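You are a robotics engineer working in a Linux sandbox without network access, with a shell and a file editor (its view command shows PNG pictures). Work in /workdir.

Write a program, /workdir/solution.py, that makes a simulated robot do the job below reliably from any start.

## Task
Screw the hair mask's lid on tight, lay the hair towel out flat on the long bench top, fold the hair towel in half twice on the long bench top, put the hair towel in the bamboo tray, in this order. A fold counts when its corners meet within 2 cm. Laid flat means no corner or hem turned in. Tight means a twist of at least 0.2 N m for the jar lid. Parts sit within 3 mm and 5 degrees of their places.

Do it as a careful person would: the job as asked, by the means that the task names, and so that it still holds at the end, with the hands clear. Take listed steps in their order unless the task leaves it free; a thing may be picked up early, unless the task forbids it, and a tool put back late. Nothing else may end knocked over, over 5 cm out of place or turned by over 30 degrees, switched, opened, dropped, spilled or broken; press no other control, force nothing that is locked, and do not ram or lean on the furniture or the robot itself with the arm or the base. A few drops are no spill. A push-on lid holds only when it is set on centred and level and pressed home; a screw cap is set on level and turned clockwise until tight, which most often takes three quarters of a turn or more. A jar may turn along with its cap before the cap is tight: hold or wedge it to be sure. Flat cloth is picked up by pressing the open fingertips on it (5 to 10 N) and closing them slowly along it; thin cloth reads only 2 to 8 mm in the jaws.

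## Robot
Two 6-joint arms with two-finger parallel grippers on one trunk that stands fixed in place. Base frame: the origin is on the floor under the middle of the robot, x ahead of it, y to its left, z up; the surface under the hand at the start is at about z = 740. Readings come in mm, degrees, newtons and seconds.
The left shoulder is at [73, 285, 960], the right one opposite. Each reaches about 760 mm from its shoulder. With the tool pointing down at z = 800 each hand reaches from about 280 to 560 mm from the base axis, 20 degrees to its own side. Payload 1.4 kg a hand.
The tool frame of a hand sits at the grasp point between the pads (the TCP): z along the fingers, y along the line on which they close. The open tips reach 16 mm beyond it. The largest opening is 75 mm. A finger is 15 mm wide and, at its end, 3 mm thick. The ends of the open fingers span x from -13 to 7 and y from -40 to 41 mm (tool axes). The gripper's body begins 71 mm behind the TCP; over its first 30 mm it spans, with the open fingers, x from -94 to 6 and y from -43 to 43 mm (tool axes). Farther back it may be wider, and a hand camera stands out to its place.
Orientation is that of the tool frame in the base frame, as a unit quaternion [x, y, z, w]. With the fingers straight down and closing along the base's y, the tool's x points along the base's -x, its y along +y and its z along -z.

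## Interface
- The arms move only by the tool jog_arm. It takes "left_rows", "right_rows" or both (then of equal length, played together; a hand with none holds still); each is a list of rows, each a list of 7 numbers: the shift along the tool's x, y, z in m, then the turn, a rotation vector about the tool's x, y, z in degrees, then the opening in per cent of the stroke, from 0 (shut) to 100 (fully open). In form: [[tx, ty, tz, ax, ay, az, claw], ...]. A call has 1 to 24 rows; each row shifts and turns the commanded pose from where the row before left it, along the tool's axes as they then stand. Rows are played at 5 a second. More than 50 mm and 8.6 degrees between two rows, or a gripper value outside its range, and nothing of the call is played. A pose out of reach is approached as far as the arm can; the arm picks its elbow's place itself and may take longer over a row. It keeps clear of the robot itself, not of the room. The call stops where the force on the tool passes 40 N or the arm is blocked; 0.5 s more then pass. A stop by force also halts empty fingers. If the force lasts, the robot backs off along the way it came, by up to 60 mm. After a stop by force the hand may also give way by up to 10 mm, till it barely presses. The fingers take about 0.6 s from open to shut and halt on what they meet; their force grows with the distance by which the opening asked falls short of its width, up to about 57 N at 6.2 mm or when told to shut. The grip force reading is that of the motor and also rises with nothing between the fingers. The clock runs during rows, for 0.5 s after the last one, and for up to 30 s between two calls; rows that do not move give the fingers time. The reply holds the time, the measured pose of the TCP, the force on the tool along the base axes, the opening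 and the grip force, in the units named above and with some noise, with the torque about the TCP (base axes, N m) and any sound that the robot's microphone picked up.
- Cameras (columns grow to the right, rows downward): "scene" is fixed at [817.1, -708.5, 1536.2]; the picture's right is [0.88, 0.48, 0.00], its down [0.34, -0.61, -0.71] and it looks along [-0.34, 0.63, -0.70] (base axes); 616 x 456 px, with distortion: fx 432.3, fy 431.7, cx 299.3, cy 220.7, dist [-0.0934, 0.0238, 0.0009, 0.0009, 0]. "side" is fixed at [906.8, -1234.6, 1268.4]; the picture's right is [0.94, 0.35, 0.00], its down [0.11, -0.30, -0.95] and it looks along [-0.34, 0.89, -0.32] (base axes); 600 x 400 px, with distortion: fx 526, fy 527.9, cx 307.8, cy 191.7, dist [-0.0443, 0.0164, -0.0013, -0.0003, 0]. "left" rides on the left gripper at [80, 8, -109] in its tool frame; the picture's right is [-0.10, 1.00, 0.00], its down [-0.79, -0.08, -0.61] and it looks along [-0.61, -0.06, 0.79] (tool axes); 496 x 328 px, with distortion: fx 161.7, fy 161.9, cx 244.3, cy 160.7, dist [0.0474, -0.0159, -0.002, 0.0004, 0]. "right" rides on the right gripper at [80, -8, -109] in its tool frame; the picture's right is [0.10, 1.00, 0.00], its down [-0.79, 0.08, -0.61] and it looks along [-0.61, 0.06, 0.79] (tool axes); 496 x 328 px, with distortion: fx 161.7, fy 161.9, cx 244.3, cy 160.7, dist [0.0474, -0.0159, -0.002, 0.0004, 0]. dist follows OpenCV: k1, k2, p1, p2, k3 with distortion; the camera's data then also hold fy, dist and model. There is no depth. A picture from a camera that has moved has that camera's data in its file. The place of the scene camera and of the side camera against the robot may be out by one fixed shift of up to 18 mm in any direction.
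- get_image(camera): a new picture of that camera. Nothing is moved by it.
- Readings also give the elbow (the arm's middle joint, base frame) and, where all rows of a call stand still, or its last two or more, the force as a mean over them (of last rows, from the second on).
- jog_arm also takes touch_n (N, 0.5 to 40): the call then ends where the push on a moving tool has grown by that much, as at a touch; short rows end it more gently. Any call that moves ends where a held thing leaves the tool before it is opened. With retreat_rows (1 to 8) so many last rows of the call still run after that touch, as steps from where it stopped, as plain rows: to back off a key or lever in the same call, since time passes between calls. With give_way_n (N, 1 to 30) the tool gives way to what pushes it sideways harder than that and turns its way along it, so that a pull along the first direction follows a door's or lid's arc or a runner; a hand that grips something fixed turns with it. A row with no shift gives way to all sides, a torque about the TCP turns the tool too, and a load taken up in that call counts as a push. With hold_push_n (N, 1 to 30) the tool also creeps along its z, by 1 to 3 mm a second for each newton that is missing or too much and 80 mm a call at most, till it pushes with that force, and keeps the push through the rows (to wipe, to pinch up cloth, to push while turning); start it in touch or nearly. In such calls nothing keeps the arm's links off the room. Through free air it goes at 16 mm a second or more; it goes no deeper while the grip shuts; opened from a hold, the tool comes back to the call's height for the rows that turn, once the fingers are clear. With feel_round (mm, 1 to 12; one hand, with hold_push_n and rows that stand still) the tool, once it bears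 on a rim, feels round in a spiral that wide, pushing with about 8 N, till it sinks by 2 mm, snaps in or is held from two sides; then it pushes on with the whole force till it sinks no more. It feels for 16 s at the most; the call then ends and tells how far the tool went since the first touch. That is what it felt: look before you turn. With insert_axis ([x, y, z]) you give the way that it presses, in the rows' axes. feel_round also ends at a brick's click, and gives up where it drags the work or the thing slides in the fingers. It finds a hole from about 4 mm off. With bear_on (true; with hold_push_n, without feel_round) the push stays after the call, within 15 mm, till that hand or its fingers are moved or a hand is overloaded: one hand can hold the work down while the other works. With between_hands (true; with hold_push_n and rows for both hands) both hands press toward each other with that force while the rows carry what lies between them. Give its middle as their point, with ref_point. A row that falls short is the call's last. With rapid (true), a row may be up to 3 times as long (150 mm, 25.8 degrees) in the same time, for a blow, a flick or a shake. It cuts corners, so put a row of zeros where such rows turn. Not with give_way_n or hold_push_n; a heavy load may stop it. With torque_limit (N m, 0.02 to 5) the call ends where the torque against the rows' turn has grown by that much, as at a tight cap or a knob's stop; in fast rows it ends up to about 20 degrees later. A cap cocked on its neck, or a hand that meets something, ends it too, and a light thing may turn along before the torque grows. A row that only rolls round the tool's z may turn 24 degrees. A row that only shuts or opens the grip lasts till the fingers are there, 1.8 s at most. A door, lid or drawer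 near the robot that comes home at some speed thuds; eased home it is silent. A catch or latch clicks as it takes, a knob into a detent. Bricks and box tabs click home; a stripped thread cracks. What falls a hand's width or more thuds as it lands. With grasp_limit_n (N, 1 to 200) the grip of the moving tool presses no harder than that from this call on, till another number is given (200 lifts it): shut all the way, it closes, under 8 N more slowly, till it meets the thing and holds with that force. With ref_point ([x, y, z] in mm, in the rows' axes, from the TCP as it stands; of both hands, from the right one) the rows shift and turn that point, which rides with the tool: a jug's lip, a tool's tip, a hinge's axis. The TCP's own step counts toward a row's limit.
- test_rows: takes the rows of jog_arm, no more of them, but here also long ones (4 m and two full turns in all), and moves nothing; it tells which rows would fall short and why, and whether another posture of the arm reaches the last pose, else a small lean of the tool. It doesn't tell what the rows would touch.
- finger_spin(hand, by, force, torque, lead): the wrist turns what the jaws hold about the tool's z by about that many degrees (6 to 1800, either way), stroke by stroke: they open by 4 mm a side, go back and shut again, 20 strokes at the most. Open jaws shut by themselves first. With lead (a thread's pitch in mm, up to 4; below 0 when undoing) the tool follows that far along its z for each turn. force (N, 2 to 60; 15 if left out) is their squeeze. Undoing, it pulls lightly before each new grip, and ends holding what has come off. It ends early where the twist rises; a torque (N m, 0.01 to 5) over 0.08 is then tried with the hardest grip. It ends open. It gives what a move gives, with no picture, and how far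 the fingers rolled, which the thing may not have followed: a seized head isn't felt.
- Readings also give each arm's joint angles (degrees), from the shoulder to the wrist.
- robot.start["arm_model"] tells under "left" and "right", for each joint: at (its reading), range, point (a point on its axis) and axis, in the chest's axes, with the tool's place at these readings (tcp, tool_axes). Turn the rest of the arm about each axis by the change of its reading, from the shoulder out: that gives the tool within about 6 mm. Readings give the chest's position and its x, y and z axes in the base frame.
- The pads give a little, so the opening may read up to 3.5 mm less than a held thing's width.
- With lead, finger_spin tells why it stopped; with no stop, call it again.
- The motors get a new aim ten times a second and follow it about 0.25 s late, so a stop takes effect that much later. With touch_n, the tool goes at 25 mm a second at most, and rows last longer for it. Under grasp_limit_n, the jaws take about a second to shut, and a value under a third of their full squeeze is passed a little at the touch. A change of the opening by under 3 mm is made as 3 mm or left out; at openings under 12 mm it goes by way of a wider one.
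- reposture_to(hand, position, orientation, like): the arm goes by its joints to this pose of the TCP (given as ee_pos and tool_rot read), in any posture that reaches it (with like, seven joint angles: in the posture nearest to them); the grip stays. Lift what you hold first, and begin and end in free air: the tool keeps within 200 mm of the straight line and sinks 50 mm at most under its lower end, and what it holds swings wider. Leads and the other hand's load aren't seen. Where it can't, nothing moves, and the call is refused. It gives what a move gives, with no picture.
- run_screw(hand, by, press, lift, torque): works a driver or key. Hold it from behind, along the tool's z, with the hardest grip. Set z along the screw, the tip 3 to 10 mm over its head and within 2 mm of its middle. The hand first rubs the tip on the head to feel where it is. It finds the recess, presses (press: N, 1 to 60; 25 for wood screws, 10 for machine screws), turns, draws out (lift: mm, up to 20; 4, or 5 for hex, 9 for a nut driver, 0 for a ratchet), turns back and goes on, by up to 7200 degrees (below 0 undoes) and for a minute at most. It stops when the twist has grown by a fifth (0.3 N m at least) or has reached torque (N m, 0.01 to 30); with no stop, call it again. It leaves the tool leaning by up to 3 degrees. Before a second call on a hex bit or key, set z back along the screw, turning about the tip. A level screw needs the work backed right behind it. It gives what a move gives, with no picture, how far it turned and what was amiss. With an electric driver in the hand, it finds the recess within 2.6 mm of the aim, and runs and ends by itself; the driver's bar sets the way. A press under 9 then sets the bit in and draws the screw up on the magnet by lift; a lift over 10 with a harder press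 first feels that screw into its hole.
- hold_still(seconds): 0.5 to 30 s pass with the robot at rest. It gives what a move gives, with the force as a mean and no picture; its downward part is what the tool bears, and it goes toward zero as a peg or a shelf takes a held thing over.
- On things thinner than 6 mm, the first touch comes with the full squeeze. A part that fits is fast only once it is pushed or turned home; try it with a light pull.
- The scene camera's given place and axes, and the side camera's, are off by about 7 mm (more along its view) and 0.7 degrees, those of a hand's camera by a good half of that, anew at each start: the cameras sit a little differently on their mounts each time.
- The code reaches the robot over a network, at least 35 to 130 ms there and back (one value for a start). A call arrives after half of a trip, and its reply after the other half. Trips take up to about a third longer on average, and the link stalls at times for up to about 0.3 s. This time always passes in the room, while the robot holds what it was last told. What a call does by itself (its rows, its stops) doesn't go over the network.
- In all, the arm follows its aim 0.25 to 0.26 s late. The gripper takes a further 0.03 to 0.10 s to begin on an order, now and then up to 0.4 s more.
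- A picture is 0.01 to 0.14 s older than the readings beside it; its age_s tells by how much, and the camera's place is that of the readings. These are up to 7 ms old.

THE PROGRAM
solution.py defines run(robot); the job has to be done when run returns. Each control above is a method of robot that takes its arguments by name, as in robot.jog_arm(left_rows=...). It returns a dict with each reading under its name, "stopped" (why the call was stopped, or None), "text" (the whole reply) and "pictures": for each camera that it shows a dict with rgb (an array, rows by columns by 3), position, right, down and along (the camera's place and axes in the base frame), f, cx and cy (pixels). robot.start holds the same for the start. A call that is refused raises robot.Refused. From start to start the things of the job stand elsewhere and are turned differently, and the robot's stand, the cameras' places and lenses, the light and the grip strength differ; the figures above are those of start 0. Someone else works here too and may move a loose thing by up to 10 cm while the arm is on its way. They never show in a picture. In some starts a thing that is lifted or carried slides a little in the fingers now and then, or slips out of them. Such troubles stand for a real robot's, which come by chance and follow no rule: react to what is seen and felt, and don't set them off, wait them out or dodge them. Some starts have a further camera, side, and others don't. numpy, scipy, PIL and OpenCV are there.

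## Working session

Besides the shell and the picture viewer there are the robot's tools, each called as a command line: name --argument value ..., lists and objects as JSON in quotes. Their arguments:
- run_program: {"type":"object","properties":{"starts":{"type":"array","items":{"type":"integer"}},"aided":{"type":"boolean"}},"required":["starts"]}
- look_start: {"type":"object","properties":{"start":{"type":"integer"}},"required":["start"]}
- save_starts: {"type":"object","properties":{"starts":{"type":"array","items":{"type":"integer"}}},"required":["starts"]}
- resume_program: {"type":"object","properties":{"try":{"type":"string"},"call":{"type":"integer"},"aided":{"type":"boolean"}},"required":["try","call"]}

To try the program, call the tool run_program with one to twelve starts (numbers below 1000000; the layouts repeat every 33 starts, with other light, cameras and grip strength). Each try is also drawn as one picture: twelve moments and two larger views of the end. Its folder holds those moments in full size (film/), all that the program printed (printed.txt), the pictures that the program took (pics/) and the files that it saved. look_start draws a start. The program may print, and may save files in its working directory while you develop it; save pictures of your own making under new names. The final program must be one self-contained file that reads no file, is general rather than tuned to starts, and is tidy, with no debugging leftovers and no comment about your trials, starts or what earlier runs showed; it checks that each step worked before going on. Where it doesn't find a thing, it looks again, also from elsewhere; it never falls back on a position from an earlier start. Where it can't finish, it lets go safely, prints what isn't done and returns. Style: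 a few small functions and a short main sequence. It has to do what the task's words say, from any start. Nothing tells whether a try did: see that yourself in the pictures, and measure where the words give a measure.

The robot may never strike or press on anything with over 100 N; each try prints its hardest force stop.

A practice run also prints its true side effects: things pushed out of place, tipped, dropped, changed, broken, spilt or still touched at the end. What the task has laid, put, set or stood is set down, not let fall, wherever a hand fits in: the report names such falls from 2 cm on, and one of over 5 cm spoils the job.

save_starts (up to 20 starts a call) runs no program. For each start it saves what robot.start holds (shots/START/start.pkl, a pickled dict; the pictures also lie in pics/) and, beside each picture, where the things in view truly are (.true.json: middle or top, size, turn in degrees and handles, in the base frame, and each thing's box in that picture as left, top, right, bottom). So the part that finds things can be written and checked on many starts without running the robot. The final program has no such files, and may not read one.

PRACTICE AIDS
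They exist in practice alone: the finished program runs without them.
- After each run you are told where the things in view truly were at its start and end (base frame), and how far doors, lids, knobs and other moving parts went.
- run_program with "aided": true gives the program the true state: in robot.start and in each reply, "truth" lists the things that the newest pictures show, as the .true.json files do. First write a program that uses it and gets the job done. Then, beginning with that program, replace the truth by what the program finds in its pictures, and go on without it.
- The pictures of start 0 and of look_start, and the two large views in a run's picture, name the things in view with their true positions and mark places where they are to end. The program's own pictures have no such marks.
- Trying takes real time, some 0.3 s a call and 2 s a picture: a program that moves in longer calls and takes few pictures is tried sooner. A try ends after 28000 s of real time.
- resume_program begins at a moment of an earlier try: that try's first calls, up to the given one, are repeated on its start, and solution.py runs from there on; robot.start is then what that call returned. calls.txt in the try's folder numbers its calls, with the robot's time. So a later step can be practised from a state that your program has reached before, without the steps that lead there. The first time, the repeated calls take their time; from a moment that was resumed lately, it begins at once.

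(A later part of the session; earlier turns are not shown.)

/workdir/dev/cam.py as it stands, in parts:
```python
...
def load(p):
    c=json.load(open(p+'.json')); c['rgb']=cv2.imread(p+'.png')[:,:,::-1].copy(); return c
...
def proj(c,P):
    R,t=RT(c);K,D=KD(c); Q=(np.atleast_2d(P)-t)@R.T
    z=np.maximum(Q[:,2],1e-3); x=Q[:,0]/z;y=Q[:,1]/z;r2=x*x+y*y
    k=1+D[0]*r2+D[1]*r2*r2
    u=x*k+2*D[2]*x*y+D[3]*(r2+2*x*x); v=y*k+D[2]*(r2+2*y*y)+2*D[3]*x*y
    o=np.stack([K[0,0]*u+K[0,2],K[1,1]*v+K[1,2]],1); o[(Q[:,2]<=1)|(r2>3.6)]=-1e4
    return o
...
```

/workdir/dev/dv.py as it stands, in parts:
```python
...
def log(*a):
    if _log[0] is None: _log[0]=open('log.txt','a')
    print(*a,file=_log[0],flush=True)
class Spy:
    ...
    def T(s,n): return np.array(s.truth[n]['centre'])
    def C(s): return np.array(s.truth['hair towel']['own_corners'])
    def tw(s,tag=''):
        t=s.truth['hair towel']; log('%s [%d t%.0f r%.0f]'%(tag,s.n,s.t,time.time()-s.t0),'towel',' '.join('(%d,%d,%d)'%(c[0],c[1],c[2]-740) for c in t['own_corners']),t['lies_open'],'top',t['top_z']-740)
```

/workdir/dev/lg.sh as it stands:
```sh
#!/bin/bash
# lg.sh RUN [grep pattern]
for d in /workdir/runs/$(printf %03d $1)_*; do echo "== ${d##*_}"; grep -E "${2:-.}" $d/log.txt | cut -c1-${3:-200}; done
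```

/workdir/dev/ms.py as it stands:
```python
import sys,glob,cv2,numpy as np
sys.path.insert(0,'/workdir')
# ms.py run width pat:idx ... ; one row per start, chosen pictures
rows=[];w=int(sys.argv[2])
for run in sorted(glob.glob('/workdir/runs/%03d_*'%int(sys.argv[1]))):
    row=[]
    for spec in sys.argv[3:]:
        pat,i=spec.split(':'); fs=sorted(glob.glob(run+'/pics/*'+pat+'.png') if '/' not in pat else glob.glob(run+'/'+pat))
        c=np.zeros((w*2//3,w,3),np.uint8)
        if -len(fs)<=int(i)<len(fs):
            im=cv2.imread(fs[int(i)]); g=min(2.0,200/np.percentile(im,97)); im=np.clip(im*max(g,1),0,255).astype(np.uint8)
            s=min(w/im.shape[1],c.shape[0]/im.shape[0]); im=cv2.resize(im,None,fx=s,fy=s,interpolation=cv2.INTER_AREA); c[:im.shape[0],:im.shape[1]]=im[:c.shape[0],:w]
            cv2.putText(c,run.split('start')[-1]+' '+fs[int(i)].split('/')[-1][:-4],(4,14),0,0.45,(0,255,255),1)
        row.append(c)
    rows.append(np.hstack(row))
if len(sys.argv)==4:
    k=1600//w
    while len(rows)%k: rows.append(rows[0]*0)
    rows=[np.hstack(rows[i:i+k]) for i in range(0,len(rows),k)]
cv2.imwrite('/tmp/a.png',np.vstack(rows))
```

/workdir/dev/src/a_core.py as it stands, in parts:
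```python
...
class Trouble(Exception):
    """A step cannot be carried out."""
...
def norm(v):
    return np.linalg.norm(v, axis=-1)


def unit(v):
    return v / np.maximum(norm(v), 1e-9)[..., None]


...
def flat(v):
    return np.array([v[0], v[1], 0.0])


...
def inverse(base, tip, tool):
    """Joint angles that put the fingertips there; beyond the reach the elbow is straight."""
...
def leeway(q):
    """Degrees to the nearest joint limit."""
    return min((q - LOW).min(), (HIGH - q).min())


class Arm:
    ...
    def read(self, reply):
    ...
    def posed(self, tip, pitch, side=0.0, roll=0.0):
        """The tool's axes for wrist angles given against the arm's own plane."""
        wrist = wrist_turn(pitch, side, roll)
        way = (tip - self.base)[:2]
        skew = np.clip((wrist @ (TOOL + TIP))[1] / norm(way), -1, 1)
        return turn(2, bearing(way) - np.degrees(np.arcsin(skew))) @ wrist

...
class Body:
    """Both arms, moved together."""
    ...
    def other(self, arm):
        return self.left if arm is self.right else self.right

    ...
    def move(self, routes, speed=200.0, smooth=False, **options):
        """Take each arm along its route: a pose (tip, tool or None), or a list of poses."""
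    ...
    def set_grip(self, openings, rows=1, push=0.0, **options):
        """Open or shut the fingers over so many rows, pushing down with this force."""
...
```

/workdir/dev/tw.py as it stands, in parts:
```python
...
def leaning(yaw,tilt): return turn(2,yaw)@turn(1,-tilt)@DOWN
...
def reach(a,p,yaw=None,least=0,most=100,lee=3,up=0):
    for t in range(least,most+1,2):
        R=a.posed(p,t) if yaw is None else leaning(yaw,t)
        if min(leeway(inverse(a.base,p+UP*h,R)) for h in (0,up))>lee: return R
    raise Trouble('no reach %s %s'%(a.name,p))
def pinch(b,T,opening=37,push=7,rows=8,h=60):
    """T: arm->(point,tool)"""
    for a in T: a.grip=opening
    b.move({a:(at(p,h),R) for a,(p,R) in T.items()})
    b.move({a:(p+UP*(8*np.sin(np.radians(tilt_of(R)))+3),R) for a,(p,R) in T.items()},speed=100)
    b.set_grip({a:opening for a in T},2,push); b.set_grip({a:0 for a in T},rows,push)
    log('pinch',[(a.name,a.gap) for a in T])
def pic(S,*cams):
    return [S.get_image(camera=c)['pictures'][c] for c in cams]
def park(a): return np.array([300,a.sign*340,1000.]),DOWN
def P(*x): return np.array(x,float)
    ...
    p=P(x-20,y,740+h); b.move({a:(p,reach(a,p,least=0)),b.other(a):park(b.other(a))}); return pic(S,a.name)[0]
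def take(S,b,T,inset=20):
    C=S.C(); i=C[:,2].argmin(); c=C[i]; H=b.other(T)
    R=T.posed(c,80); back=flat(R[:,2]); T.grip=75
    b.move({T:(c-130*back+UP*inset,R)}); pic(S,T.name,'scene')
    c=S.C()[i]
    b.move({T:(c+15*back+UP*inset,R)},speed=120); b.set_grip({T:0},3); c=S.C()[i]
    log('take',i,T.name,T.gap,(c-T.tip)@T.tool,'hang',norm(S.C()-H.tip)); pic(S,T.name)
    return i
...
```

run_program --starts '[1,24,28,19]' --aided true

```text
start 1: the program crashed; ended at 40 s after 20 calls; force stops 0; side effects: hair towel is still touched; picture: runs/012_start1/film.png
truly, at the start (base frame, mm): hair mask jar middle [302.0, -440.0, 772.0], turned 41.0 degrees; jar lid middle [403.0, -113.0, 747.0], turned 52.0 degrees; hair towel middle [541.0, -325.0, 760.0], its own corners [[497.0, -207.0, 743.0], [612.0, -244.0, 743.0], [656.0, -294.0, 771.0], [501.0, -436.0, 743.0]], 31% lying open; long bench top top [635.0, 135.0, 740.0], turned -90.0 degrees; towel basket top [435.0, 290.0, 745.0], turned -82.0 degrees; jar board middle [324.0, -334.0, 744.0], turned -111.0 degrees; bamboo tray middle [435.0, 290.0, 755.0], turned -82.0 degrees
truly, at the end (base frame, mm): hair mask jar middle [302.0, -440.0, 772.0], turned 41.0 degrees; jar lid middle [403.0, -113.0, 747.0], turned 52.0 degrees; hair towel middle [559.0, 7.0, 1338.0], its own corners [[532.0, 7.0, 1409.0], [559.0, 28.0, 1382.0], [580.0, 20.0, 1348.0], [488.0, -23.0, 1305.0]], 13% lying open; long bench top top [635.0, 135.0, 740.0], turned -90.0 degrees; towel basket top [435.0, 290.0, 745.0], turned -82.0 degrees
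Traceback (most recent call last):
  File "solution.py", line 5, in run
    flatten1(S,b)
    ~~~~~~~~^^^^^
  File "/workdir/dev/tw.py", line 53, in flatten1
    take(S,b,R)
    ~~~~^^^^^^^
  File "/workdir/dev/tw.py", line 38, in take
    b.move({T:(c+15*back+UP*inset,R)},speed=120); b.set_grip({T:0},3); c=S.C()[i]
    ~~~~~~^^^^^^^^^^^^^^^^^^^^^^^^^^^^^^^^^^^^^^
  File "/workdir/dev/src/a_core.py", line 231, in move
    raise Trouble('the %s hand cannot reach %s' % (arm.name, tip.round()))
dv.Trouble: the right hand cannot reach [ 500.  -15. 1325.]

start 24: the program ran to its end; ended at 52 s after 31 calls; force stops 0; side effects: hair towel is still touched; picture: runs/012_start24/film.png
truly, at the start (base frame, mm): hair mask jar middle [236.0, -236.0, 768.0], turned -26.0 degrees; jar lid middle [268.0, -406.0, 747.0], turned -178.0 degrees; hair towel middle [639.0, -396.0, 759.0], its own corners [[585.0, -290.0, 743.0], [708.0, -310.0, 743.0], [716.0, -327.0, 770.0], [608.0, -523.0, 743.0]], 30% lying open; long bench top top [635.0, 85.0, 740.0], turned -90.0 degrees; towel basket top [465.0, 260.0, 745.0], turned -90.0 degrees; jar board middle [351.0, -355.0, 744.0], turned -85.0 degrees; bamboo tray middle [465.0, 260.0, 755.0], turned -90.0 degrees
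truly, at the end (base frame, mm): hair mask jar middle [236.0, -236.0, 768.0], turned -26.0 degrees; jar lid middle [268.0, -406.0, 747.0], turned -178.0 degrees; hair towel middle [462.0, -31.0, 772.0], its own corners [[465.0, -244.0, 769.0], [451.0, -241.0, 777.0], [445.0, 141.0, 772.0], [441.0, 135.0, 876.0]], 33% lying open; long bench top top [635.0, 85.0, 740.0], turned -90.0 degrees; towel basket top [465.0, 260.0, 745.0], turned -90.0 degrees; bamboo tray middle [465.0, 260.0, 755.0], turned -90.0 degrees; jar board middle [351.0, -355.0, 744.0], turned -85.0 degrees

start 28: the program ran to its end; ended at 49 s after 31 calls; force stops 0; side effects: hair towel is still touched; picture: runs/012_start28/film.png
truly, at the start (base frame, mm): hair mask jar middle [365.0, -345.0, 772.0], turned 159.0 degrees; jar lid middle [207.0, -204.0, 747.0], turned 166.0 degrees; hair towel middle [544.0, -362.0, 760.0], its own corners [[472.0, -268.0, 743.0], [599.0, -265.0, 743.0], [665.0, -326.0, 753.0], [523.0, -480.0, 743.0]], 29% lying open; long bench top top [585.0, 135.0, 740.0], turned -90.0 degrees; towel basket top [416.0, 309.0, 745.0], turned -101.0 degrees; jar board middle [315.0, -256.0, 744.0], turned -101.0 degrees; bamboo tray middle [416.0, 309.0, 755.0], turned -101.0 degrees
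truly, at the end (base frame, mm): hair mask jar middle [365.0, -345.0, 772.0], turned 159.0 degrees; jar lid middle [207.0, -204.0, 747.0], turned 166.0 degrees; hair towel middle [474.0, -29.0, 762.0], its own corners [[571.0, -218.0, 743.0], [424.0, -143.0, 748.0], [425.0, 149.0, 779.0], [561.0, -24.0, 746.0]], 33% lying open; long bench top top [585.0, 135.0, 740.0], turned -90.0 degrees; towel basket top [416.0, 309.0, 745.0], turned -101.0 degrees; bamboo tray middle [416.0, 309.0, 755.0], turned -101.0 degrees; jar board middle [315.0, -256.0, 744.0], turned -101.0 degrees

start 19: the program ran to its end; ended at 60 s after 31 calls; force stops 0; side effects: hair towel is still touched; picture: runs/012_start19/film.png
truly, at the start (base frame, mm): hair mask jar middle [306.0, -228.0, 773.0], turned 41.0 degrees; jar lid middle [420.0, -318.0, 752.0], turned -150.0 degrees; hair towel middle [589.0, -356.0, 758.0], its own corners [[569.0, -232.0, 743.0], [680.0, -293.0, 743.0], [719.0, -386.0, 751.0], [517.0, -439.0, 744.0]], 33% lying open; long bench top top [635.0, 135.0, 740.0], turned -90.0 degrees; towel basket top [473.0, 311.0, 745.0], turned -93.0 degrees; jar board middle [366.0, -321.0, 744.0], turned -82.0 degrees; bamboo tray middle [473.0, 311.0, 755.0], turned -93.0 degrees
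truly, at the end (base frame, mm): hair mask jar middle [306.0, -228.0, 773.0], turned 41.0 degrees; jar lid middle [420.0, -318.0, 752.0], turned -150.0 degrees; hair towel middle [477.0, 14.0, 778.0], its own corners [[439.0, 122.0, 838.0], [461.0, 127.0, 743.0], [475.0, -187.0, 743.0], [473.0, -167.0, 771.0]], 28% lying open; long bench top top [635.0, 135.0, 740.0], turned -90.0 degrees; towel basket top [473.0, 311.0, 745.0], turned -93.0 degrees; bamboo tray middle [473.0, 311.0, 755.0], turned -93.0 degrees; jar board middle [366.0, -321.0, 744.0], turned -82.0 degrees
```

```bash
cd /workdir; dev/lg.sh 12 'take|hung|STOP|diag|mid'; python3 dev/ms.py 12 320 left:1 left:2 right:1 right:2 side:1
```

```text
== start1
mid [7 t15 r44] towel (583,7,264) (615,45,217) (632,-20,188) (564,-67,238) 0.14 top 468.0
take 2 left 7.0 [13.3 -7.1 16.2] hang [213.3 261.5 300.5 248.3]
hung [17 t37 r130] towel (532,7,668) (559,28,642) (580,20,608) (488,-22,565) 0.13 top 689.0
== start19
mid [7 t16 r51] towel (533,-14,289) (626,-1,275) (600,-20,237) (599,-59,265) 0.13 top 484.0
take 2 left 34.2 [18.7  7.3 -7. ] hang [188.7 219.6 245.1 220.9]
hung [17 t33 r109] towel (506,24,638) (573,60,562) (596,44,302) (539,-17,354) 0.12 top 703.0
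take 2 right 6.5 [ 22.6  -8.4 -22.6] hang [ 58.   73.7 320.  260.5]
diag [24 t52 r156] towel (566,95,351) (594,63,253) (591,-266,299) (580,-270,364) 0.19 top 416.0
== start24
mid [7 t17 r52] towel (583,11,291) (603,56,243) (624,-70,194) (525,-33,248) 0.13 top 484.0
take 2 left 1.7 [ 1.   1.4 27. ] hang [191.4 249.2 293.6 217.1]
hung [17 t35 r113] towel (487,-24,296) (493,-10,272) (580,3,622) (497,47,660) 0.09 top 685.0
take 1 right 2.8 [22.1 -5.7 -7.6] hang [334.7 356.9  24.   81.1]
diag [24 t44 r138] towel (596,-273,321) (607,-268,293) (621,85,301) (570,113,381) 0.21 top 394.0
== start28
mid [7 t16 r42] towel (510,-23,304) (536,-14,257) (595,46,206) (559,-79,247) 0.15 top 503.0
take 2 left 2.6 [19.   0.8  5.2] hang [183.8 223.7 284.5 239.8]
hung [17 t32 r91] towel (599,-32,242) (545,68,342) (571,13,606) (576,25,415) 0.11 top 669.0
take 0 right 2.6 [19.6 -1.6  6.8] hang [388.7 286.7  19.8 208.4]
diag [24 t41 r119] towel (614,-271,280) (572,-211,293) (606,94,302) (567,-33,164) 0.15 top 423.0
```

View /tmp/a.png

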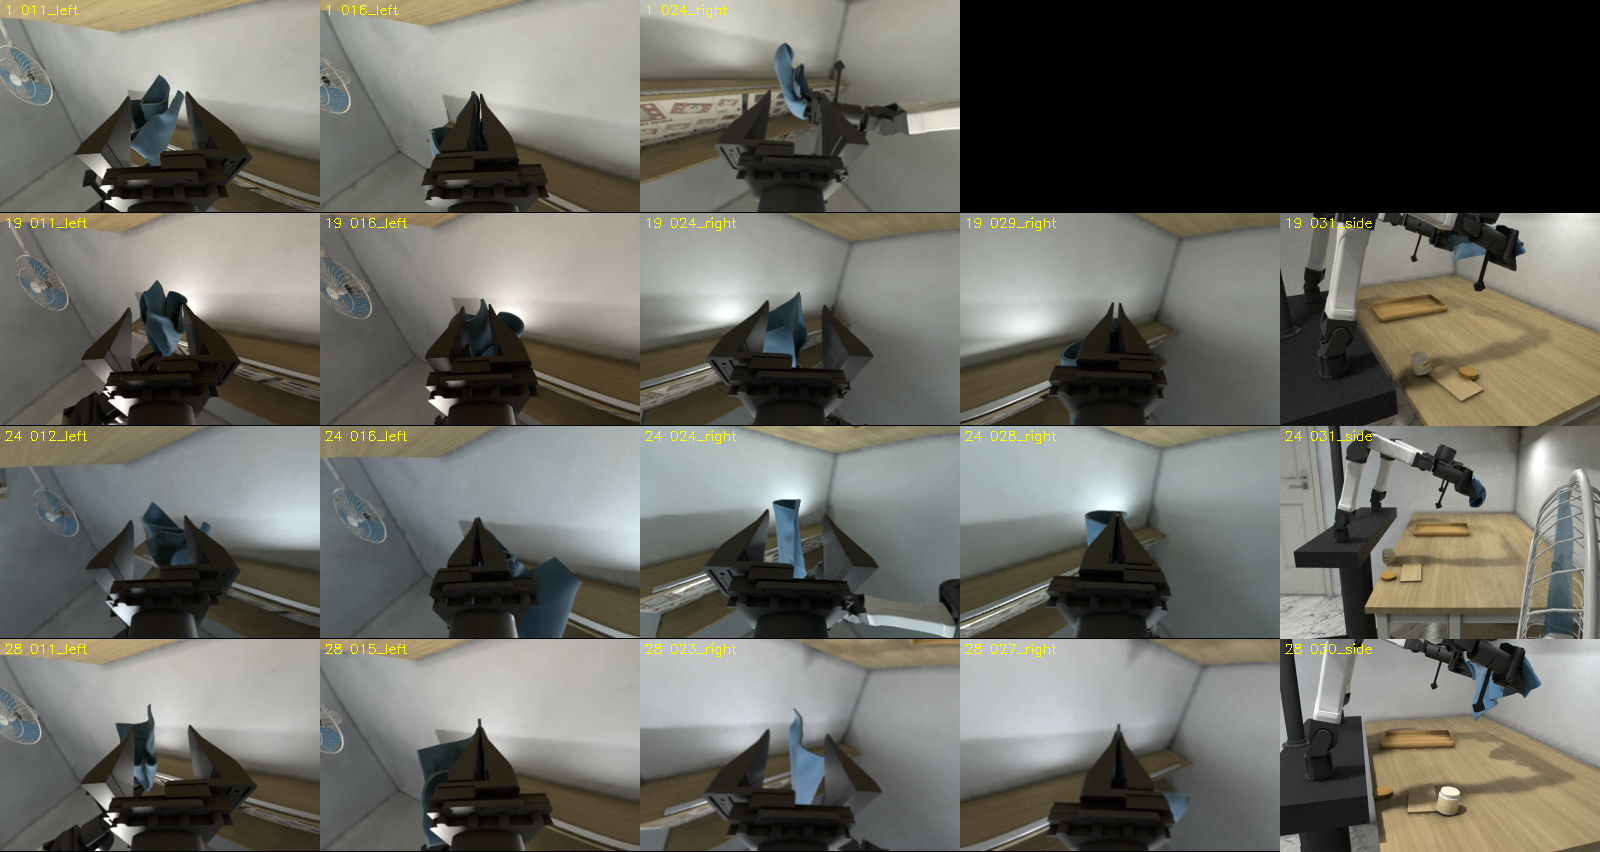

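```bash
cd /workdir; python3 - <<'E'
s=open('dev/tw.py').read()
s=s[:s.index('def take(')]
s+='''
def take(S,b,T,inset=22,pitch=70):
    C=S.C(); i=C[:,2].argmin(); c=C[i]; H=b.other(T)
    R=T.posed(c,pitch); back=unit(flat(R[:,2])); T.grip=75
    b.move({T:(c-130*back+UP*inset,R)}); pic(S,T.name)
    c=S.C()[i]
    b.move({T:(c+18*R[:,2]+UP*inset,R)},speed=120); b.set_grip({T:0},3); c=S.C()[i]
    log('take',i,T.name,T.gap,(c-T.tip)@T.tool,'hang',norm(S.C()-H.tip))
    return i
def hold(a,p,least=60,roll=0):
    for t in range(least,140,2):
        R=a.posed(p,t,0,roll)
        if leeway(inverse(a.base,p,R))>3: return p,R
    raise Trouble('no reach %s %s'%(a.name,p))
def flatten1(S,b):
    L,R=b.arms
    c=S.T('hair towel'); p=at(c-35*unit(flat(c-R.base)),10); Rr=reach(R,p,least=20,up=100)
    b.move({L:park(L),R:(at(p,110),Rr)})
    pinch(b,{R:(p,Rr)})
    top=at(R.base+unit(flat(p-R.base))*540,440); mid=P(560,-20,1190)
    b.move({R:[(top,R.posed(top,80)),(mid,R.posed(mid,80))]},smooth=True); S.tw('mid')
    take(S,b,L)
    b.move({L:hold(L,L.tip+P(0,90,20),50,-100),R:hold(R,P(560,-110,L.tip[2]+100),60)},smooth=True); pic(S,'side'); b.set_grip({R:60},2)
    b.move({R:hold(R,P(380,-260,1000),60)})
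    b.move({L:hold(L,P(520,40,1330),80,-100),R:hold(R,P(380,-200,900),70)},smooth=True,speed=150); S.tw('hung'); pic(S,'side')
    take(S,b,R)
    b.move({L:hold(L,P(580,160,1150),60,-100),R:hold(R,P(580,-140,900),60,100)},smooth=True)
    b.move({L:hold(L,P(620,150,1020),60,-90),R:hold(R,P(620,-320,1020),60,90)},smooth=True); S.tw('diag'); pic(S,'side')
    b.move({L:[hold(L,P(660,150,950),50,-90),hold(L,P(430,150,790),30,-90)],R:[hold(R,P(660,-320,950),50,90),hold(R,P(430,-320,790),30,90)]},smooth=True,speed=150); S.tw('flaps')
    b.set_grip({R:60},2); p=P(480,-230,950); b.move({R:[(R.tip+P(0,-40,40),None),(p,R.posed(p,10))]}); S.tw('let go'); pic(S,'right')
'''
open('dev/tw.py','w').write(s)
E
```

```text
(no output)
```

run_program --starts '[1,24,28,15]' --aided true

```text
start 1: the program crashed; ended at 32 s after 15 calls; force stops 0; side effects: hair towel is still touched; picture: runs/013_start1/film.png
truly, at the start (base frame, mm): hair mask jar middle [302.0, -440.0, 772.0], turned 41.0 degrees; jar lid middle [403.0, -113.0, 747.0], turned 52.0 degrees; hair towel middle [541.0, -325.0, 760.0], its own corners [[497.0, -207.0, 743.0], [612.0, -244.0, 743.0], [656.0, -294.0, 771.0], [501.0, -436.0, 743.0]], 31% lying open; long bench top top [635.0, 135.0, 740.0], turned -90.0 degrees; towel basket top [435.0, 290.0, 745.0], turned -82.0 degrees; jar board middle [324.0, -334.0, 744.0], turned -111.0 degrees; bamboo tray middle [435.0, 290.0, 755.0], turned -82.0 degrees
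truly, at the end (base frame, mm): hair mask jar middle [302.0, -440.0, 772.0], turned 41.0 degrees; jar lid middle [403.0, -113.0, 747.0], turned 52.0 degrees; hair towel middle [503.0, -39.0, 838.0], its own corners [[526.0, -40.0, 869.0], [540.0, -62.0, 831.0], [575.0, 28.0, 896.0], [537.0, -110.0, 772.0]], 15% lying open; long bench top top [635.0, 135.0, 740.0], turned -90.0 degrees; towel basket top [435.0, 290.0, 745.0], turned -82.0 degrees; jar board middle [324.0, -334.0, 744.0], turned -111.0 degrees; bamboo tray middle [435.0, 290.0, 755.0], turned -82.0 degrees
Traceback (most recent call last):
  File "solution.py", line 5, in run
    flatten1(S,b)
    ~~~~~~~~^^^^^
  File "/workdir/dev/tw.py", line 57, in flatten1
    b.move({L:hold(L,P(520,40,1330),80,-100),R:hold(R,P(380,-200,900),70)},smooth=True,speed=150); S.tw('hung'); pic(S,'side')
                                               ~~~~^^^^^^^^^^^^^^^^^^^^^^
  File "/workdir/dev/tw.py", line 46, in hold
    raise Trouble('no reach %s %s'%(a.name,p))
dv.Trouble: no reach right [ 380. -200.  900.]

start 24: the program crashed; ended at 37 s after 15 calls; force stops 0; side effects: hair towel is still touched; picture: runs/013_start24/film.png
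truly, at the start (base frame, mm): hair mask jar middle [236.0, -236.0, 768.0], turned -26.0 degrees; jar lid middle [268.0, -406.0, 747.0], turned -178.0 degrees; hair towel middle [639.0, -396.0, 759.0], its own corners [[585.0, -290.0, 743.0], [708.0, -310.0, 743.0], [716.0, -327.0, 770.0], [608.0, -523.0, 743.0]], 30% lying open; long bench top top [635.0, 85.0, 740.0], turned -90.0 degrees; towel basket top [465.0, 260.0, 745.0], turned -90.0 degrees; jar board middle [351.0, -355.0, 744.0], turned -85.0 degrees; bamboo tray middle [465.0, 260.0, 755.0], turned -90.0 degrees
truly, at the end (base frame, mm): hair mask jar middle [236.0, -236.0, 768.0], turned -26.0 degrees; jar lid middle [268.0, -406.0, 747.0], turned -178.0 degrees; hair towel middle [561.0, -39.0, 875.0], its own corners [[577.0, -30.0, 940.0], [631.0, -12.0, 919.0], [661.0, 17.0, 909.0], [602.0, 51.0, 808.0]], 14% lying open; long bench top top [635.0, 85.0, 740.0], turned -90.0 degrees; towel basket top [465.0, 260.0, 745.0], turned -90.0 degrees; jar board middle [351.0, -355.0, 744.0], turned -85.0 degrees; bamboo tray middle [465.0, 260.0, 755.0], turned -90.0 degrees
Traceback (most recent call last):
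  File "solution.py", line 5, in run
    flatten1(S,b)
    ~~~~~~~~^^^^^
  File "/workdir/dev/tw.py", line 57, in flatten1
    b.move({L:hold(L,P(520,40,1330),80,-100),R:hold(R,P(380,-200,900),70)},smooth=True,speed=150); S.tw('hung'); pic(S,'side')
                                               ~~~~^^^^^^^^^^^^^^^^^^^^^^
  File "/workdir/dev/tw.py", line 46, in hold
    raise Trouble('no reach %s %s'%(a.name,p))
dv.Trouble: no reach right [ 380. -200.  900.]

start 28: the program crashed; ended at 31 s after 15 calls; force stops 0; side effects: hair towel is still touched; picture: runs/013_start28/film.png
truly, at the start (base frame, mm): hair mask jar middle [365.0, -345.0, 772.0], turned 159.0 degrees; jar lid middle [207.0, -204.0, 747.0], turned 166.0 degrees; hair towel middle [544.0, -362.0, 760.0], its own corners [[472.0, -268.0, 743.0], [599.0, -265.0, 743.0], [665.0, -326.0, 753.0], [523.0, -480.0, 743.0]], 29% lying open; long bench top top [585.0, 135.0, 740.0], turned -90.0 degrees; towel basket top [416.0, 309.0, 745.0], turned -101.0 degrees; jar board middle [315.0, -256.0, 744.0], turned -101.0 degrees; bamboo tray middle [416.0, 309.0, 755.0], turned -101.0 degrees
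truly, at the end (base frame, mm): hair mask jar middle [365.0, -345.0, 772.0], turned 159.0 degrees; jar lid middle [207.0, -204.0, 747.0], turned 166.0 degrees; hair towel middle [525.0, 17.0, 799.0], its own corners [[490.0, -139.0, 743.0], [451.0, -8.0, 744.0], [619.0, 115.0, 923.0], [595.0, 122.0, 746.0]], 24% lying open; long bench top top [585.0, 135.0, 740.0], turned -90.0 degrees; towel basket top [416.0, 309.0, 745.0], turned -101.0 degrees; jar board middle [315.0, -256.0, 744.0], turned -101.0 degrees; bamboo tray middle [416.0, 309.0, 755.0], turned -101.0 degrees
Traceback (most recent call last):
  File "solution.py", line 5, in run
    flatten1(S,b)
    ~~~~~~~~^^^^^
  File "/workdir/dev/tw.py", line 57, in flatten1
    b.move({L:hold(L,P(520,40,1330),80,-100),R:hold(R,P(380,-200,900),70)},smooth=True,speed=150); S.tw('hung'); pic(S,'side')
                                               ~~~~^^^^^^^^^^^^^^^^^^^^^^
  File "/workdir/dev/tw.py", line 46, in hold
    raise Trouble('no reach %s %s'%(a.name,p))
dv.Trouble: no reach right [ 380. -200.  900.]

start 15: the program crashed; ended at 37 s after 15 calls; force stops 0; side effects: hair towel is still touched; picture: runs/013_start15/film.png
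truly, at the start (base frame, mm): hair mask jar middle [346.0, -397.0, 773.0], turned 82.0 degrees; jar lid middle [396.0, -480.0, 747.0], turned -69.0 degrees; hair towel middle [619.0, -406.0, 760.0], its own corners [[561.0, -298.0, 743.0], [685.0, -320.0, 743.0], [686.0, -334.0, 762.0], [594.0, -508.0, 743.0]], 28% lying open; long bench top top [635.0, 135.0, 740.0], turned -90.0 degrees; towel basket top [464.0, 283.0, 745.0], turned -72.0 degrees; bamboo tray middle [464.0, 283.0, 755.0], turned -72.0 degrees; jar board middle [326.0, -295.0, 744.0], turned -94.0 degrees
truly, at the end (base frame, mm): hair mask jar middle [346.0, -397.0, 773.0], turned 82.0 degrees; jar lid middle [396.0, -480.0, 747.0], turned -69.0 degrees; hair towel middle [580.0, 14.0, 831.0], its own corners [[637.0, 7.0, 798.0], [630.0, 101.0, 1001.0], [644.0, -1.0, 754.0], [543.0, -157.0, 757.0]], 17% lying open; long bench top top [635.0, 135.0, 740.0], turned -90.0 degrees; towel basket top [464.0, 283.0, 745.0], turned -72.0 degrees; jar board middle [326.0, -295.0, 744.0], turned -94.0 degrees; bamboo tray middle [464.0, 283.0, 755.0], turned -72.0 degrees
Traceback (most recent call last):
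  File "solution.py", line 5, in run
    flatten1(S,b)
    ~~~~~~~~^^^^^
  File "/workdir/dev/tw.py", line 57, in flatten1
    b.move({L:hold(L,P(520,40,1330),80,-100),R:hold(R,P(380,-200,900),70)},smooth=True,speed=150); S.tw('hung'); pic(S,'side')
                                               ~~~~^^^^^^^^^^^^^^^^^^^^^^
  File "/workdir/dev/tw.py", line 46, in hold
    raise Trouble('no reach %s %s'%(a.name,p))
dv.Trouble: no reach right [ 380. -200.  900.]
```

```bash
cd /workdir; dev/lg.sh 13 'take|hung|STOP|diag|mid'; python3 dev/ms.py 13 400 left:1 side:1 'film/*:-2' 'film/*:-1'; ls runs/013_start1/film
```

```text
== start1
mid [7 t16 r40] towel (588,-12,231) (607,26,179) (572,-70,150) (570,-31,193) 0.13 top 430.0
take 2 left 0.8 [ 7.9  4.9 22.5] hang [212.  269.7 297.2 249.4]
== start15
mid [7 t21 r48] towel (563,-14,278) (541,45,226) (654,7,201) (556,-92,238) 0.14 top 469.0
take 2 left 0.0 [ -3.  -24.7  31.3] hang [165.2 217.6 259.7 212. ]
== start24
mid [7 t17 r32] towel (595,-19,249) (561,50,197) (636,-42,156) (527,-64,210) 0.14 top 446.0
take 2 left 6.2 [-7.3  7.8 20.5] hang [193.7 253.  294.1 233. ]
== start28
mid [7 t16 r32] towel (499,-27,268) (519,-19,221) (585,52,167) (558,-83,208) 0.15 top 463.0
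take 2 left 0.4 [ 9.5 -7.6 22.9] hang [181.3 224.3 286.3 240.2]
00_0s.png
01_0s.png
02_6s.png
03_6s.png
04_14s.png
05_14s.png
06_21s.png
07_21s.png
08_28s.png
09_28s.png
10_32s.png
11_32s.png
```

View /tmp/a.png

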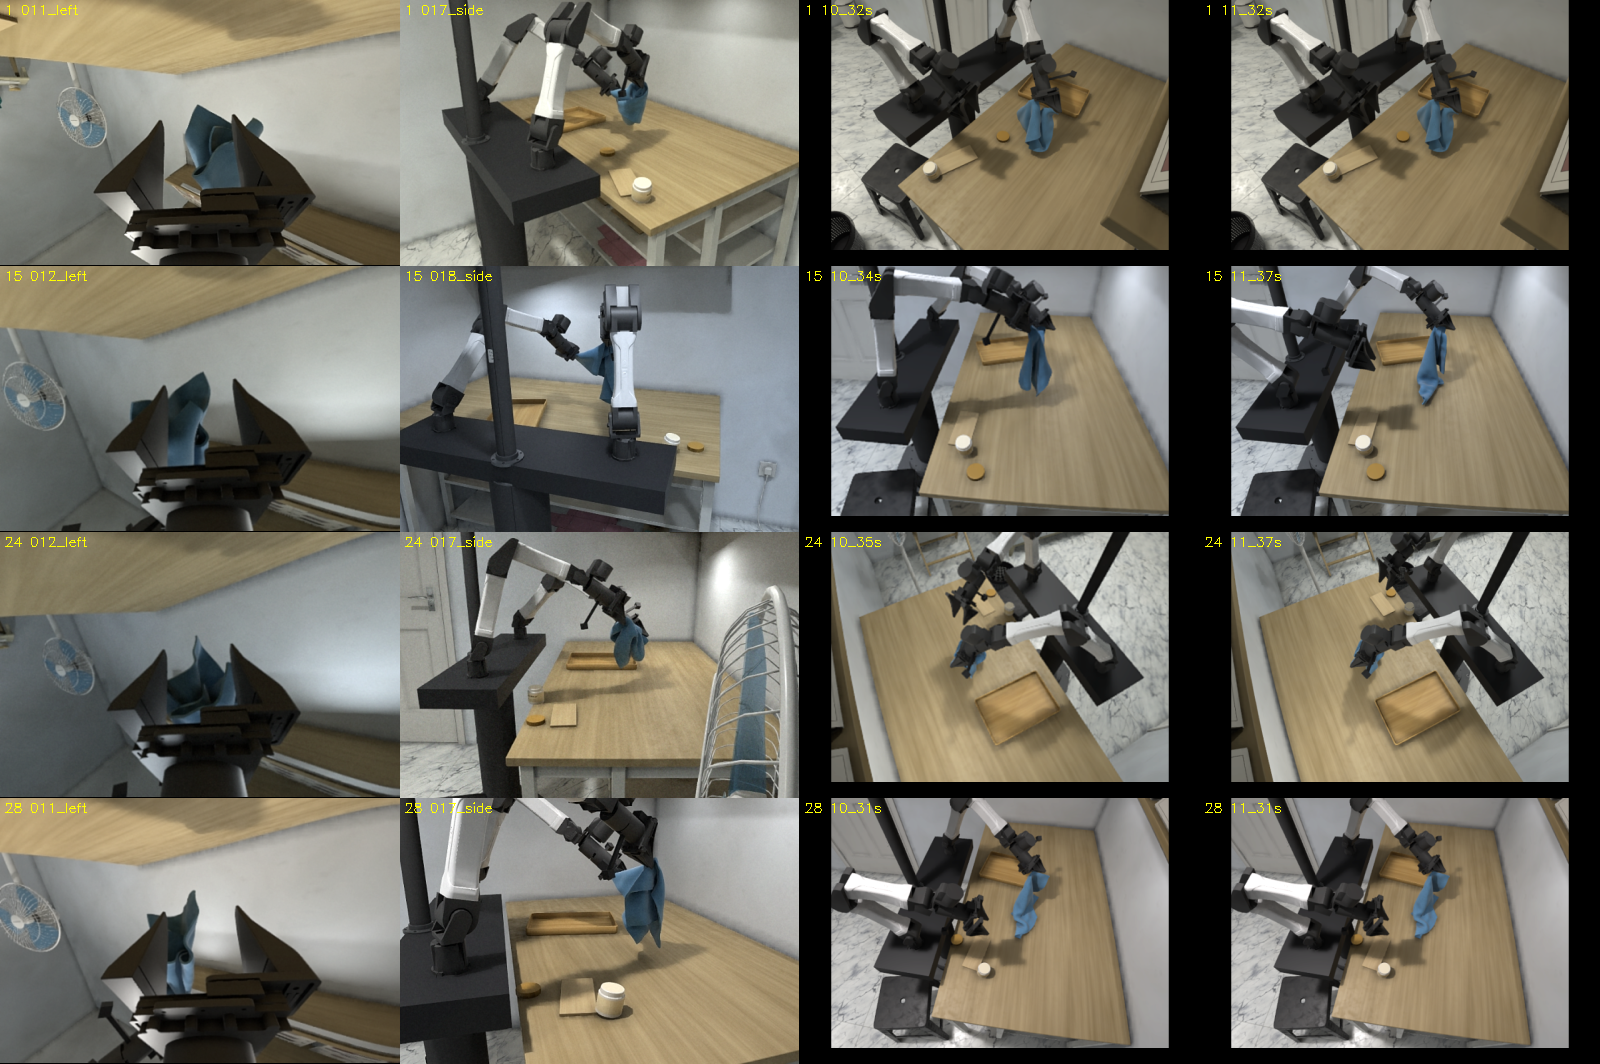

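```bash
cd /workdir; cat > /tmp/heap.py <<'E'
import sys,json; sys.path.insert(0,'/workdir/dev'); from cam import *
ims=[]
for i in range(33):
    best=None
    for cn in ['scene','right']:
        c=load(f'shots/{i}/pics/000_{cn}'); T=[t for t in json.load(open(f'shots/{i}/pics/000_{cn}.true.json'))['things'] if t['name']=='hair towel']
        if not T: continue
        t=T[0]; g=np.arange(-220,220,1.7); X,Y=np.meshgrid(t['centre'][0]-g,t['centre'][1]-g,indexing='ij')
        u=proj(c,np.c_[X.ravel(),Y.ravel(),np.full(X.size,745)]).reshape(*X.shape,2).astype(np.float32)
        im=cv2.remap(c['rgb'][:,:,::-1].copy(),u[...,0],u[...,1],cv2.INTER_CUBIC); im=np.clip(im*(200/max(60,np.percentile(im,98))),0,255).astype(np.uint8)
        s=(im[...,0].astype(int)-im[...,2]>25).sum()
        for k,p in enumerate(t['own_corners']): cv2.putText(im,str(k),(int((t['centre'][1]-p[1]+220)/1.7)-3,int((t['centre'][0]-p[0]+220)/1.7)+3),0,.35,(0,0,255),1)
        cv2.putText(im,f'{i}{cn[0]}',(2,12),0,.45,(0,255,255),1)
        if best is None or s>best[0]*1.3: best=(s,im)
    ims.append(best[1] if best else ims[0]*0)
ims=ims[:30]
cv2.imwrite('/tmp/a.png',np.vstack([np.hstack(ims[i:i+6]) for i in range(0,30,6)]))
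E
python3 /tmp/heap.py
```

```text
(no output)
```

View /tmp/a.png

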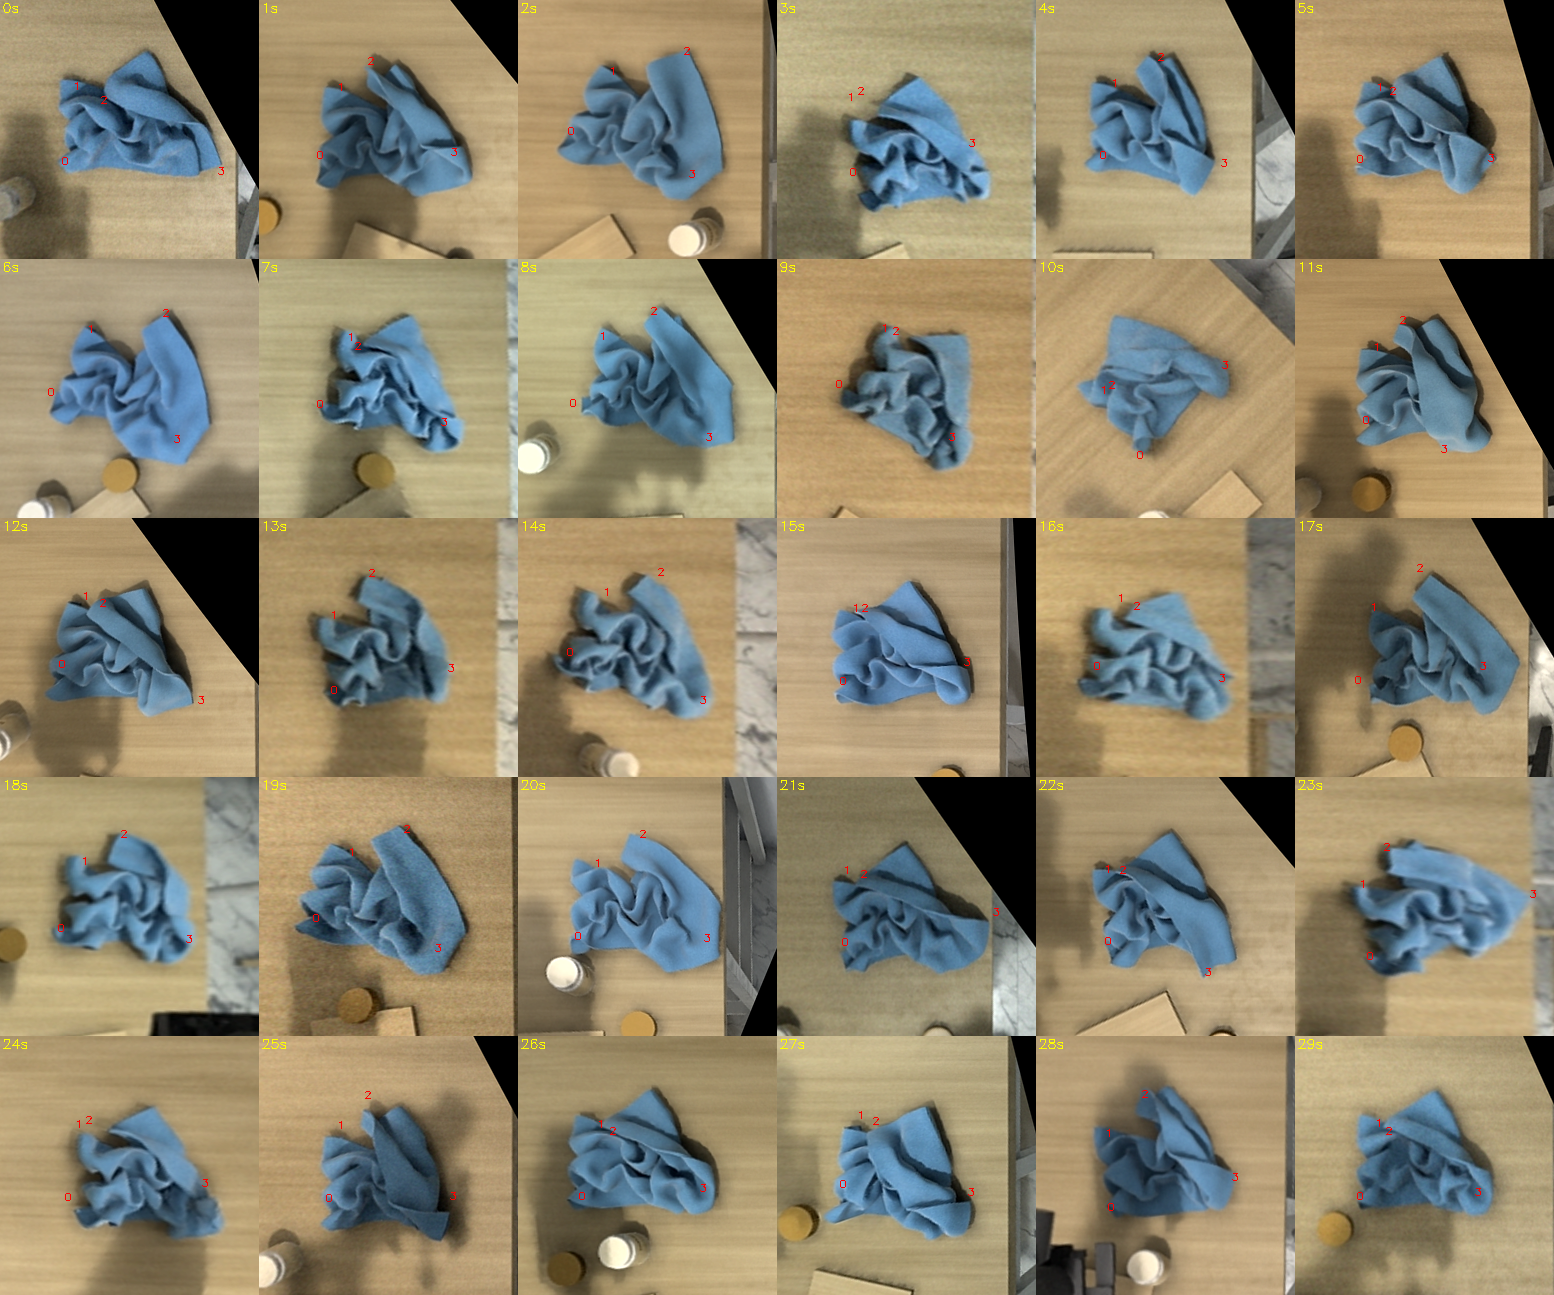

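```bash
cd /workdir; python3 - <<'E'
s=open('dev/tw.py').read()
s=s[:s.index('def hold(')]
s+='''
def hold(a,p,pitch=60,roll=0,yaw=None,up=0):
    best=None
    for t in sorted(range(-20,140,2),key=lambda t:abs(t-pitch)):
        R=a.posed(p,t,0,roll) if yaw is None else leaning(yaw,t)
        l=min(leeway(inverse(a.base,p+UP*h,R)) for h in (0,up))
        if l>3: return p,R
        if best is None or l>best[0]: best=l,R
    log('poor reach',a.name,p,best[0]); return p,best[1]
def flatten1(S,b,cx=520,cy=-90):
    L,R=b.arms
    c=S.T('hair towel'); A=S.C()[0]; p=at(A+18*unit(flat(c-A)),2); Rr=hold(R,p,15,up=100)[1]
    b.move({L:park(L),R:(at(p,110),Rr)})
    pinch(b,{R:(p,Rr)})
    top=at(R.base+unit(flat(c-R.base))*520,590); mid=P(560,-40,1350)
    b.move({R:[hold(R,at(c,250),45),hold(R,top,90),hold(R,mid,90)],L:[park(L),park(L),hold(L,P(400,130,950),50)]},smooth=True); S.tw('mid'); pic(S,'side')
    i=take(S,b,L); j=[3,2,1,0][i]
    b.move({L:hold(L,P(580,cy+190,L.tip[2]+40),60,-100),R:hold(R,P(580,cy-90,1150),60)},smooth=True)
    b.move({L:hold(L,P(cx+100,cy+235,1020),60,-90),R:hold(R,P(cx+100,cy-235,1020),60)},smooth=True); S.tw('diag'); pic(S,'side')
    b.move({L:[hold(L,P(cx+140,cy+235,950),50,-90),hold(L,P(cx-100,cy+235,790),30,-90)],R:[hold(R,P(cx+140,cy-235,950),50),hold(R,P(cx-100,cy-235,780),20)]},smooth=True,speed=150); S.tw('flaps')
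    b.set_grip({R:45},2); p=P(cx-40,cy-150,950); b.move({R:[(R.tip+P(-20,-20,50),None),hold(R,p,10)]}); S.tw('let go'); pic(S,'right')
    B=S.C()[j]; p=at(B+P(-22,5,0),0); Rr=hold(R,p,15,up=100)[1]
    b.move({R:(at(p,100),Rr)}); pinch(b,{R:(p,Rr)}); pic(S,'right')
    b.move({L:hold(L,P(cx+100,cy+200,1060),60,-90),R:hold(R,P(cx+100,cy-200,1060),60)},smooth=True); S.tw('edge'); pic(S,'side')
    b.move({L:[hold(L,P(cx+170,cy+210,980),50,-90),hold(L,P(cx-110,cy+210,765),30,-90)],R:[hold(R,P(cx+170,cy-210,980),50),hold(R,P(cx-110,cy-210,755),30)]},smooth=True,speed=150); S.tw('laid')
    b.set_grip({R:40,L:30},3); b.move({R:[(R.tip+P(-30,-20,40),None),hold(R,P(cx-40,cy-100,980),0)],L:[(L.tip+P(-30,30,20),None),park(L)]}); S.tw('flat'); pic(S,'right','scene')
'''
open('dev/tw.py','w').write(s)
E
cat > solution.py <<'E'
import sys; sys.path.insert(0,'/workdir/dev')
from tw import *
def run(robot):
    S=Spy(robot); b=Body(S); L,R=b.arms; S.tw('start')
    try: flatten1(S,b)
    except Trouble as e: log('TROUBLE',e)
E
```

```text
(no output)
```

run_program --starts '[1,24,28,15]' --aided true

```text
start 1: the program ran to its end; ended at 78 s after 32 calls; force stops 0; side effects: none; picture: runs/014_start1/film.png
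truly, at the start (base frame, mm): hair mask jar middle [302.0, -440.0, 772.0], turned 41.0 degrees; jar lid middle [403.0, -113.0, 747.0], turned 52.0 degrees; hair towel middle [541.0, -325.0, 760.0], its own corners [[497.0, -207.0, 743.0], [612.0, -244.0, 743.0], [656.0, -294.0, 771.0], [501.0, -436.0, 743.0]], 31% lying open; long bench top top [635.0, 135.0, 740.0], turned -90.0 degrees; towel basket top [435.0, 290.0, 745.0], turned -82.0 degrees; jar board middle [324.0, -334.0, 744.0], turned -111.0 degrees; bamboo tray middle [435.0, 290.0, 755.0], turned -82.0 degrees
truly, at the end (base frame, mm): hair mask jar middle [302.0, -440.0, 772.0], turned 41.0 degrees; jar lid middle [382.0, -63.0, 747.0], turned 43.0 degrees; hair towel middle [476.0, -89.0, 746.0], its own corners [[599.0, -307.0, 743.0], [445.0, -289.0, 764.0], [347.0, 124.0, 768.0], [588.0, 131.0, 743.0]], 84% lying open; long bench top top [635.0, 135.0, 740.0], turned -90.0 degrees; towel basket top [435.0, 290.0, 745.0], turned -82.0 degrees; bamboo tray middle [435.0, 290.0, 755.0], turned -82.0 degrees; jar board middle [324.0, -334.0, 744.0], turned -111.0 degrees

start 24: the program ran to its end; ended at 64 s after 32 calls; force stops 0; side effects: none; picture: runs/014_start24/film.png
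truly, at the start (base frame, mm): hair mask jar middle [236.0, -236.0, 768.0], turned -26.0 degrees; jar lid middle [268.0, -406.0, 747.0], turned -178.0 degrees; hair towel middle [639.0, -396.0, 759.0], its own corners [[585.0, -290.0, 743.0], [708.0, -310.0, 743.0], [716.0, -327.0, 770.0], [608.0, -523.0, 743.0]], 30% lying open; long bench top top [635.0, 85.0, 740.0], turned -90.0 degrees; towel basket top [465.0, 260.0, 745.0], turned -90.0 degrees; jar board middle [351.0, -355.0, 744.0], turned -85.0 degrees; bamboo tray middle [465.0, 260.0, 755.0], turned -90.0 degrees
truly, at the end (base frame, mm): hair mask jar middle [236.0, -236.0, 768.0], turned -26.0 degrees; jar lid middle [268.0, -406.0, 747.0], turned -178.0 degrees; hair towel middle [465.0, 38.0, 760.0], its own corners [[402.0, -29.0, 744.0], [581.0, -72.0, 759.0], [314.0, 140.0, 746.0], [554.0, 65.0, 795.0]], 27% lying open; long bench top top [635.0, 85.0, 740.0], turned -90.0 degrees; towel basket top [464.0, 262.0, 745.0], turned -91.0 degrees; jar board middle [351.0, -355.0, 744.0], turned -85.0 degrees; bamboo tray middle [464.0, 262.0, 755.0], turned -91.0 degrees

start 28: the program ran to its end; ended at 69 s after 33 calls; force stops 0; side effects: none; picture: runs/014_start28/film.png
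truly, at the start (base frame, mm): hair mask jar middle [365.0, -345.0, 772.0], turned 159.0 degrees; jar lid middle [207.0, -204.0, 747.0], turned 166.0 degrees; hair towel middle [544.0, -362.0, 760.0], its own corners [[472.0, -268.0, 743.0], [599.0, -265.0, 743.0], [665.0, -326.0, 753.0], [523.0, -480.0, 743.0]], 29% lying open; long bench top top [585.0, 135.0, 740.0], turned -90.0 degrees; towel basket top [416.0, 309.0, 745.0], turned -101.0 degrees; jar board middle [315.0, -256.0, 744.0], turned -101.0 degrees; bamboo tray middle [416.0, 309.0, 755.0], turned -101.0 degrees
truly, at the end (base frame, mm): hair mask jar middle [367.0, -366.0, 768.0], turned 158.0 degrees; jar lid middle [207.0, -204.0, 747.0], turned 166.0 degrees; hair towel middle [514.0, 0.0, 754.0], its own corners [[374.0, -108.0, 743.0], [638.0, -134.0, 748.0], [402.0, 137.0, 759.0], [617.0, 10.0, 768.0]], 40% lying open; long bench top top [585.0, 135.0, 740.0], turned -90.0 degrees; towel basket top [416.0, 309.0, 745.0], turned -101.0 degrees; bamboo tray middle [416.0, 309.0, 755.0], turned -101.0 degrees; jar board middle [315.0, -255.0, 744.0], turned -101.0 degrees

start 15: the program ran to its end; ended at 66 s after 32 calls; force stops 0; side effects: none; picture: runs/014_start15/film.png
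truly, at the start (base frame, mm): hair mask jar middle [346.0, -397.0, 773.0], turned 82.0 degrees; jar lid middle [396.0, -480.0, 747.0], turned -69.0 degrees; hair towel middle [619.0, -406.0, 760.0], its own corners [[561.0, -298.0, 743.0], [685.0, -320.0, 743.0], [686.0, -334.0, 762.0], [594.0, -508.0, 743.0]], 28% lying open; long bench top top [635.0, 135.0, 740.0], turned -90.0 degrees; towel basket top [464.0, 283.0, 745.0], turned -72.0 degrees; bamboo tray middle [464.0, 283.0, 755.0], turned -72.0 degrees; jar board middle [326.0, -295.0, 744.0], turned -94.0 degrees
truly, at the end (base frame, mm): hair mask jar middle [346.0, -397.0, 773.0], turned 82.0 degrees; jar lid middle [396.0, -480.0, 747.0], turned -69.0 degrees; hair towel middle [467.0, -101.0, 747.0], its own corners [[546.0, -339.0, 761.0], [525.0, -203.0, 754.0], [398.0, 124.0, 749.0], [593.0, 76.0, 743.0]], 61% lying open; long bench top top [635.0, 135.0, 740.0], turned -90.0 degrees; towel basket top [458.0, 292.0, 745.0], turned -75.0 degrees; jar board middle [326.0, -295.0, 744.0], turned -94.0 degrees; bamboo tray middle [458.0, 292.0, 755.0], turned -75.0 degrees
```

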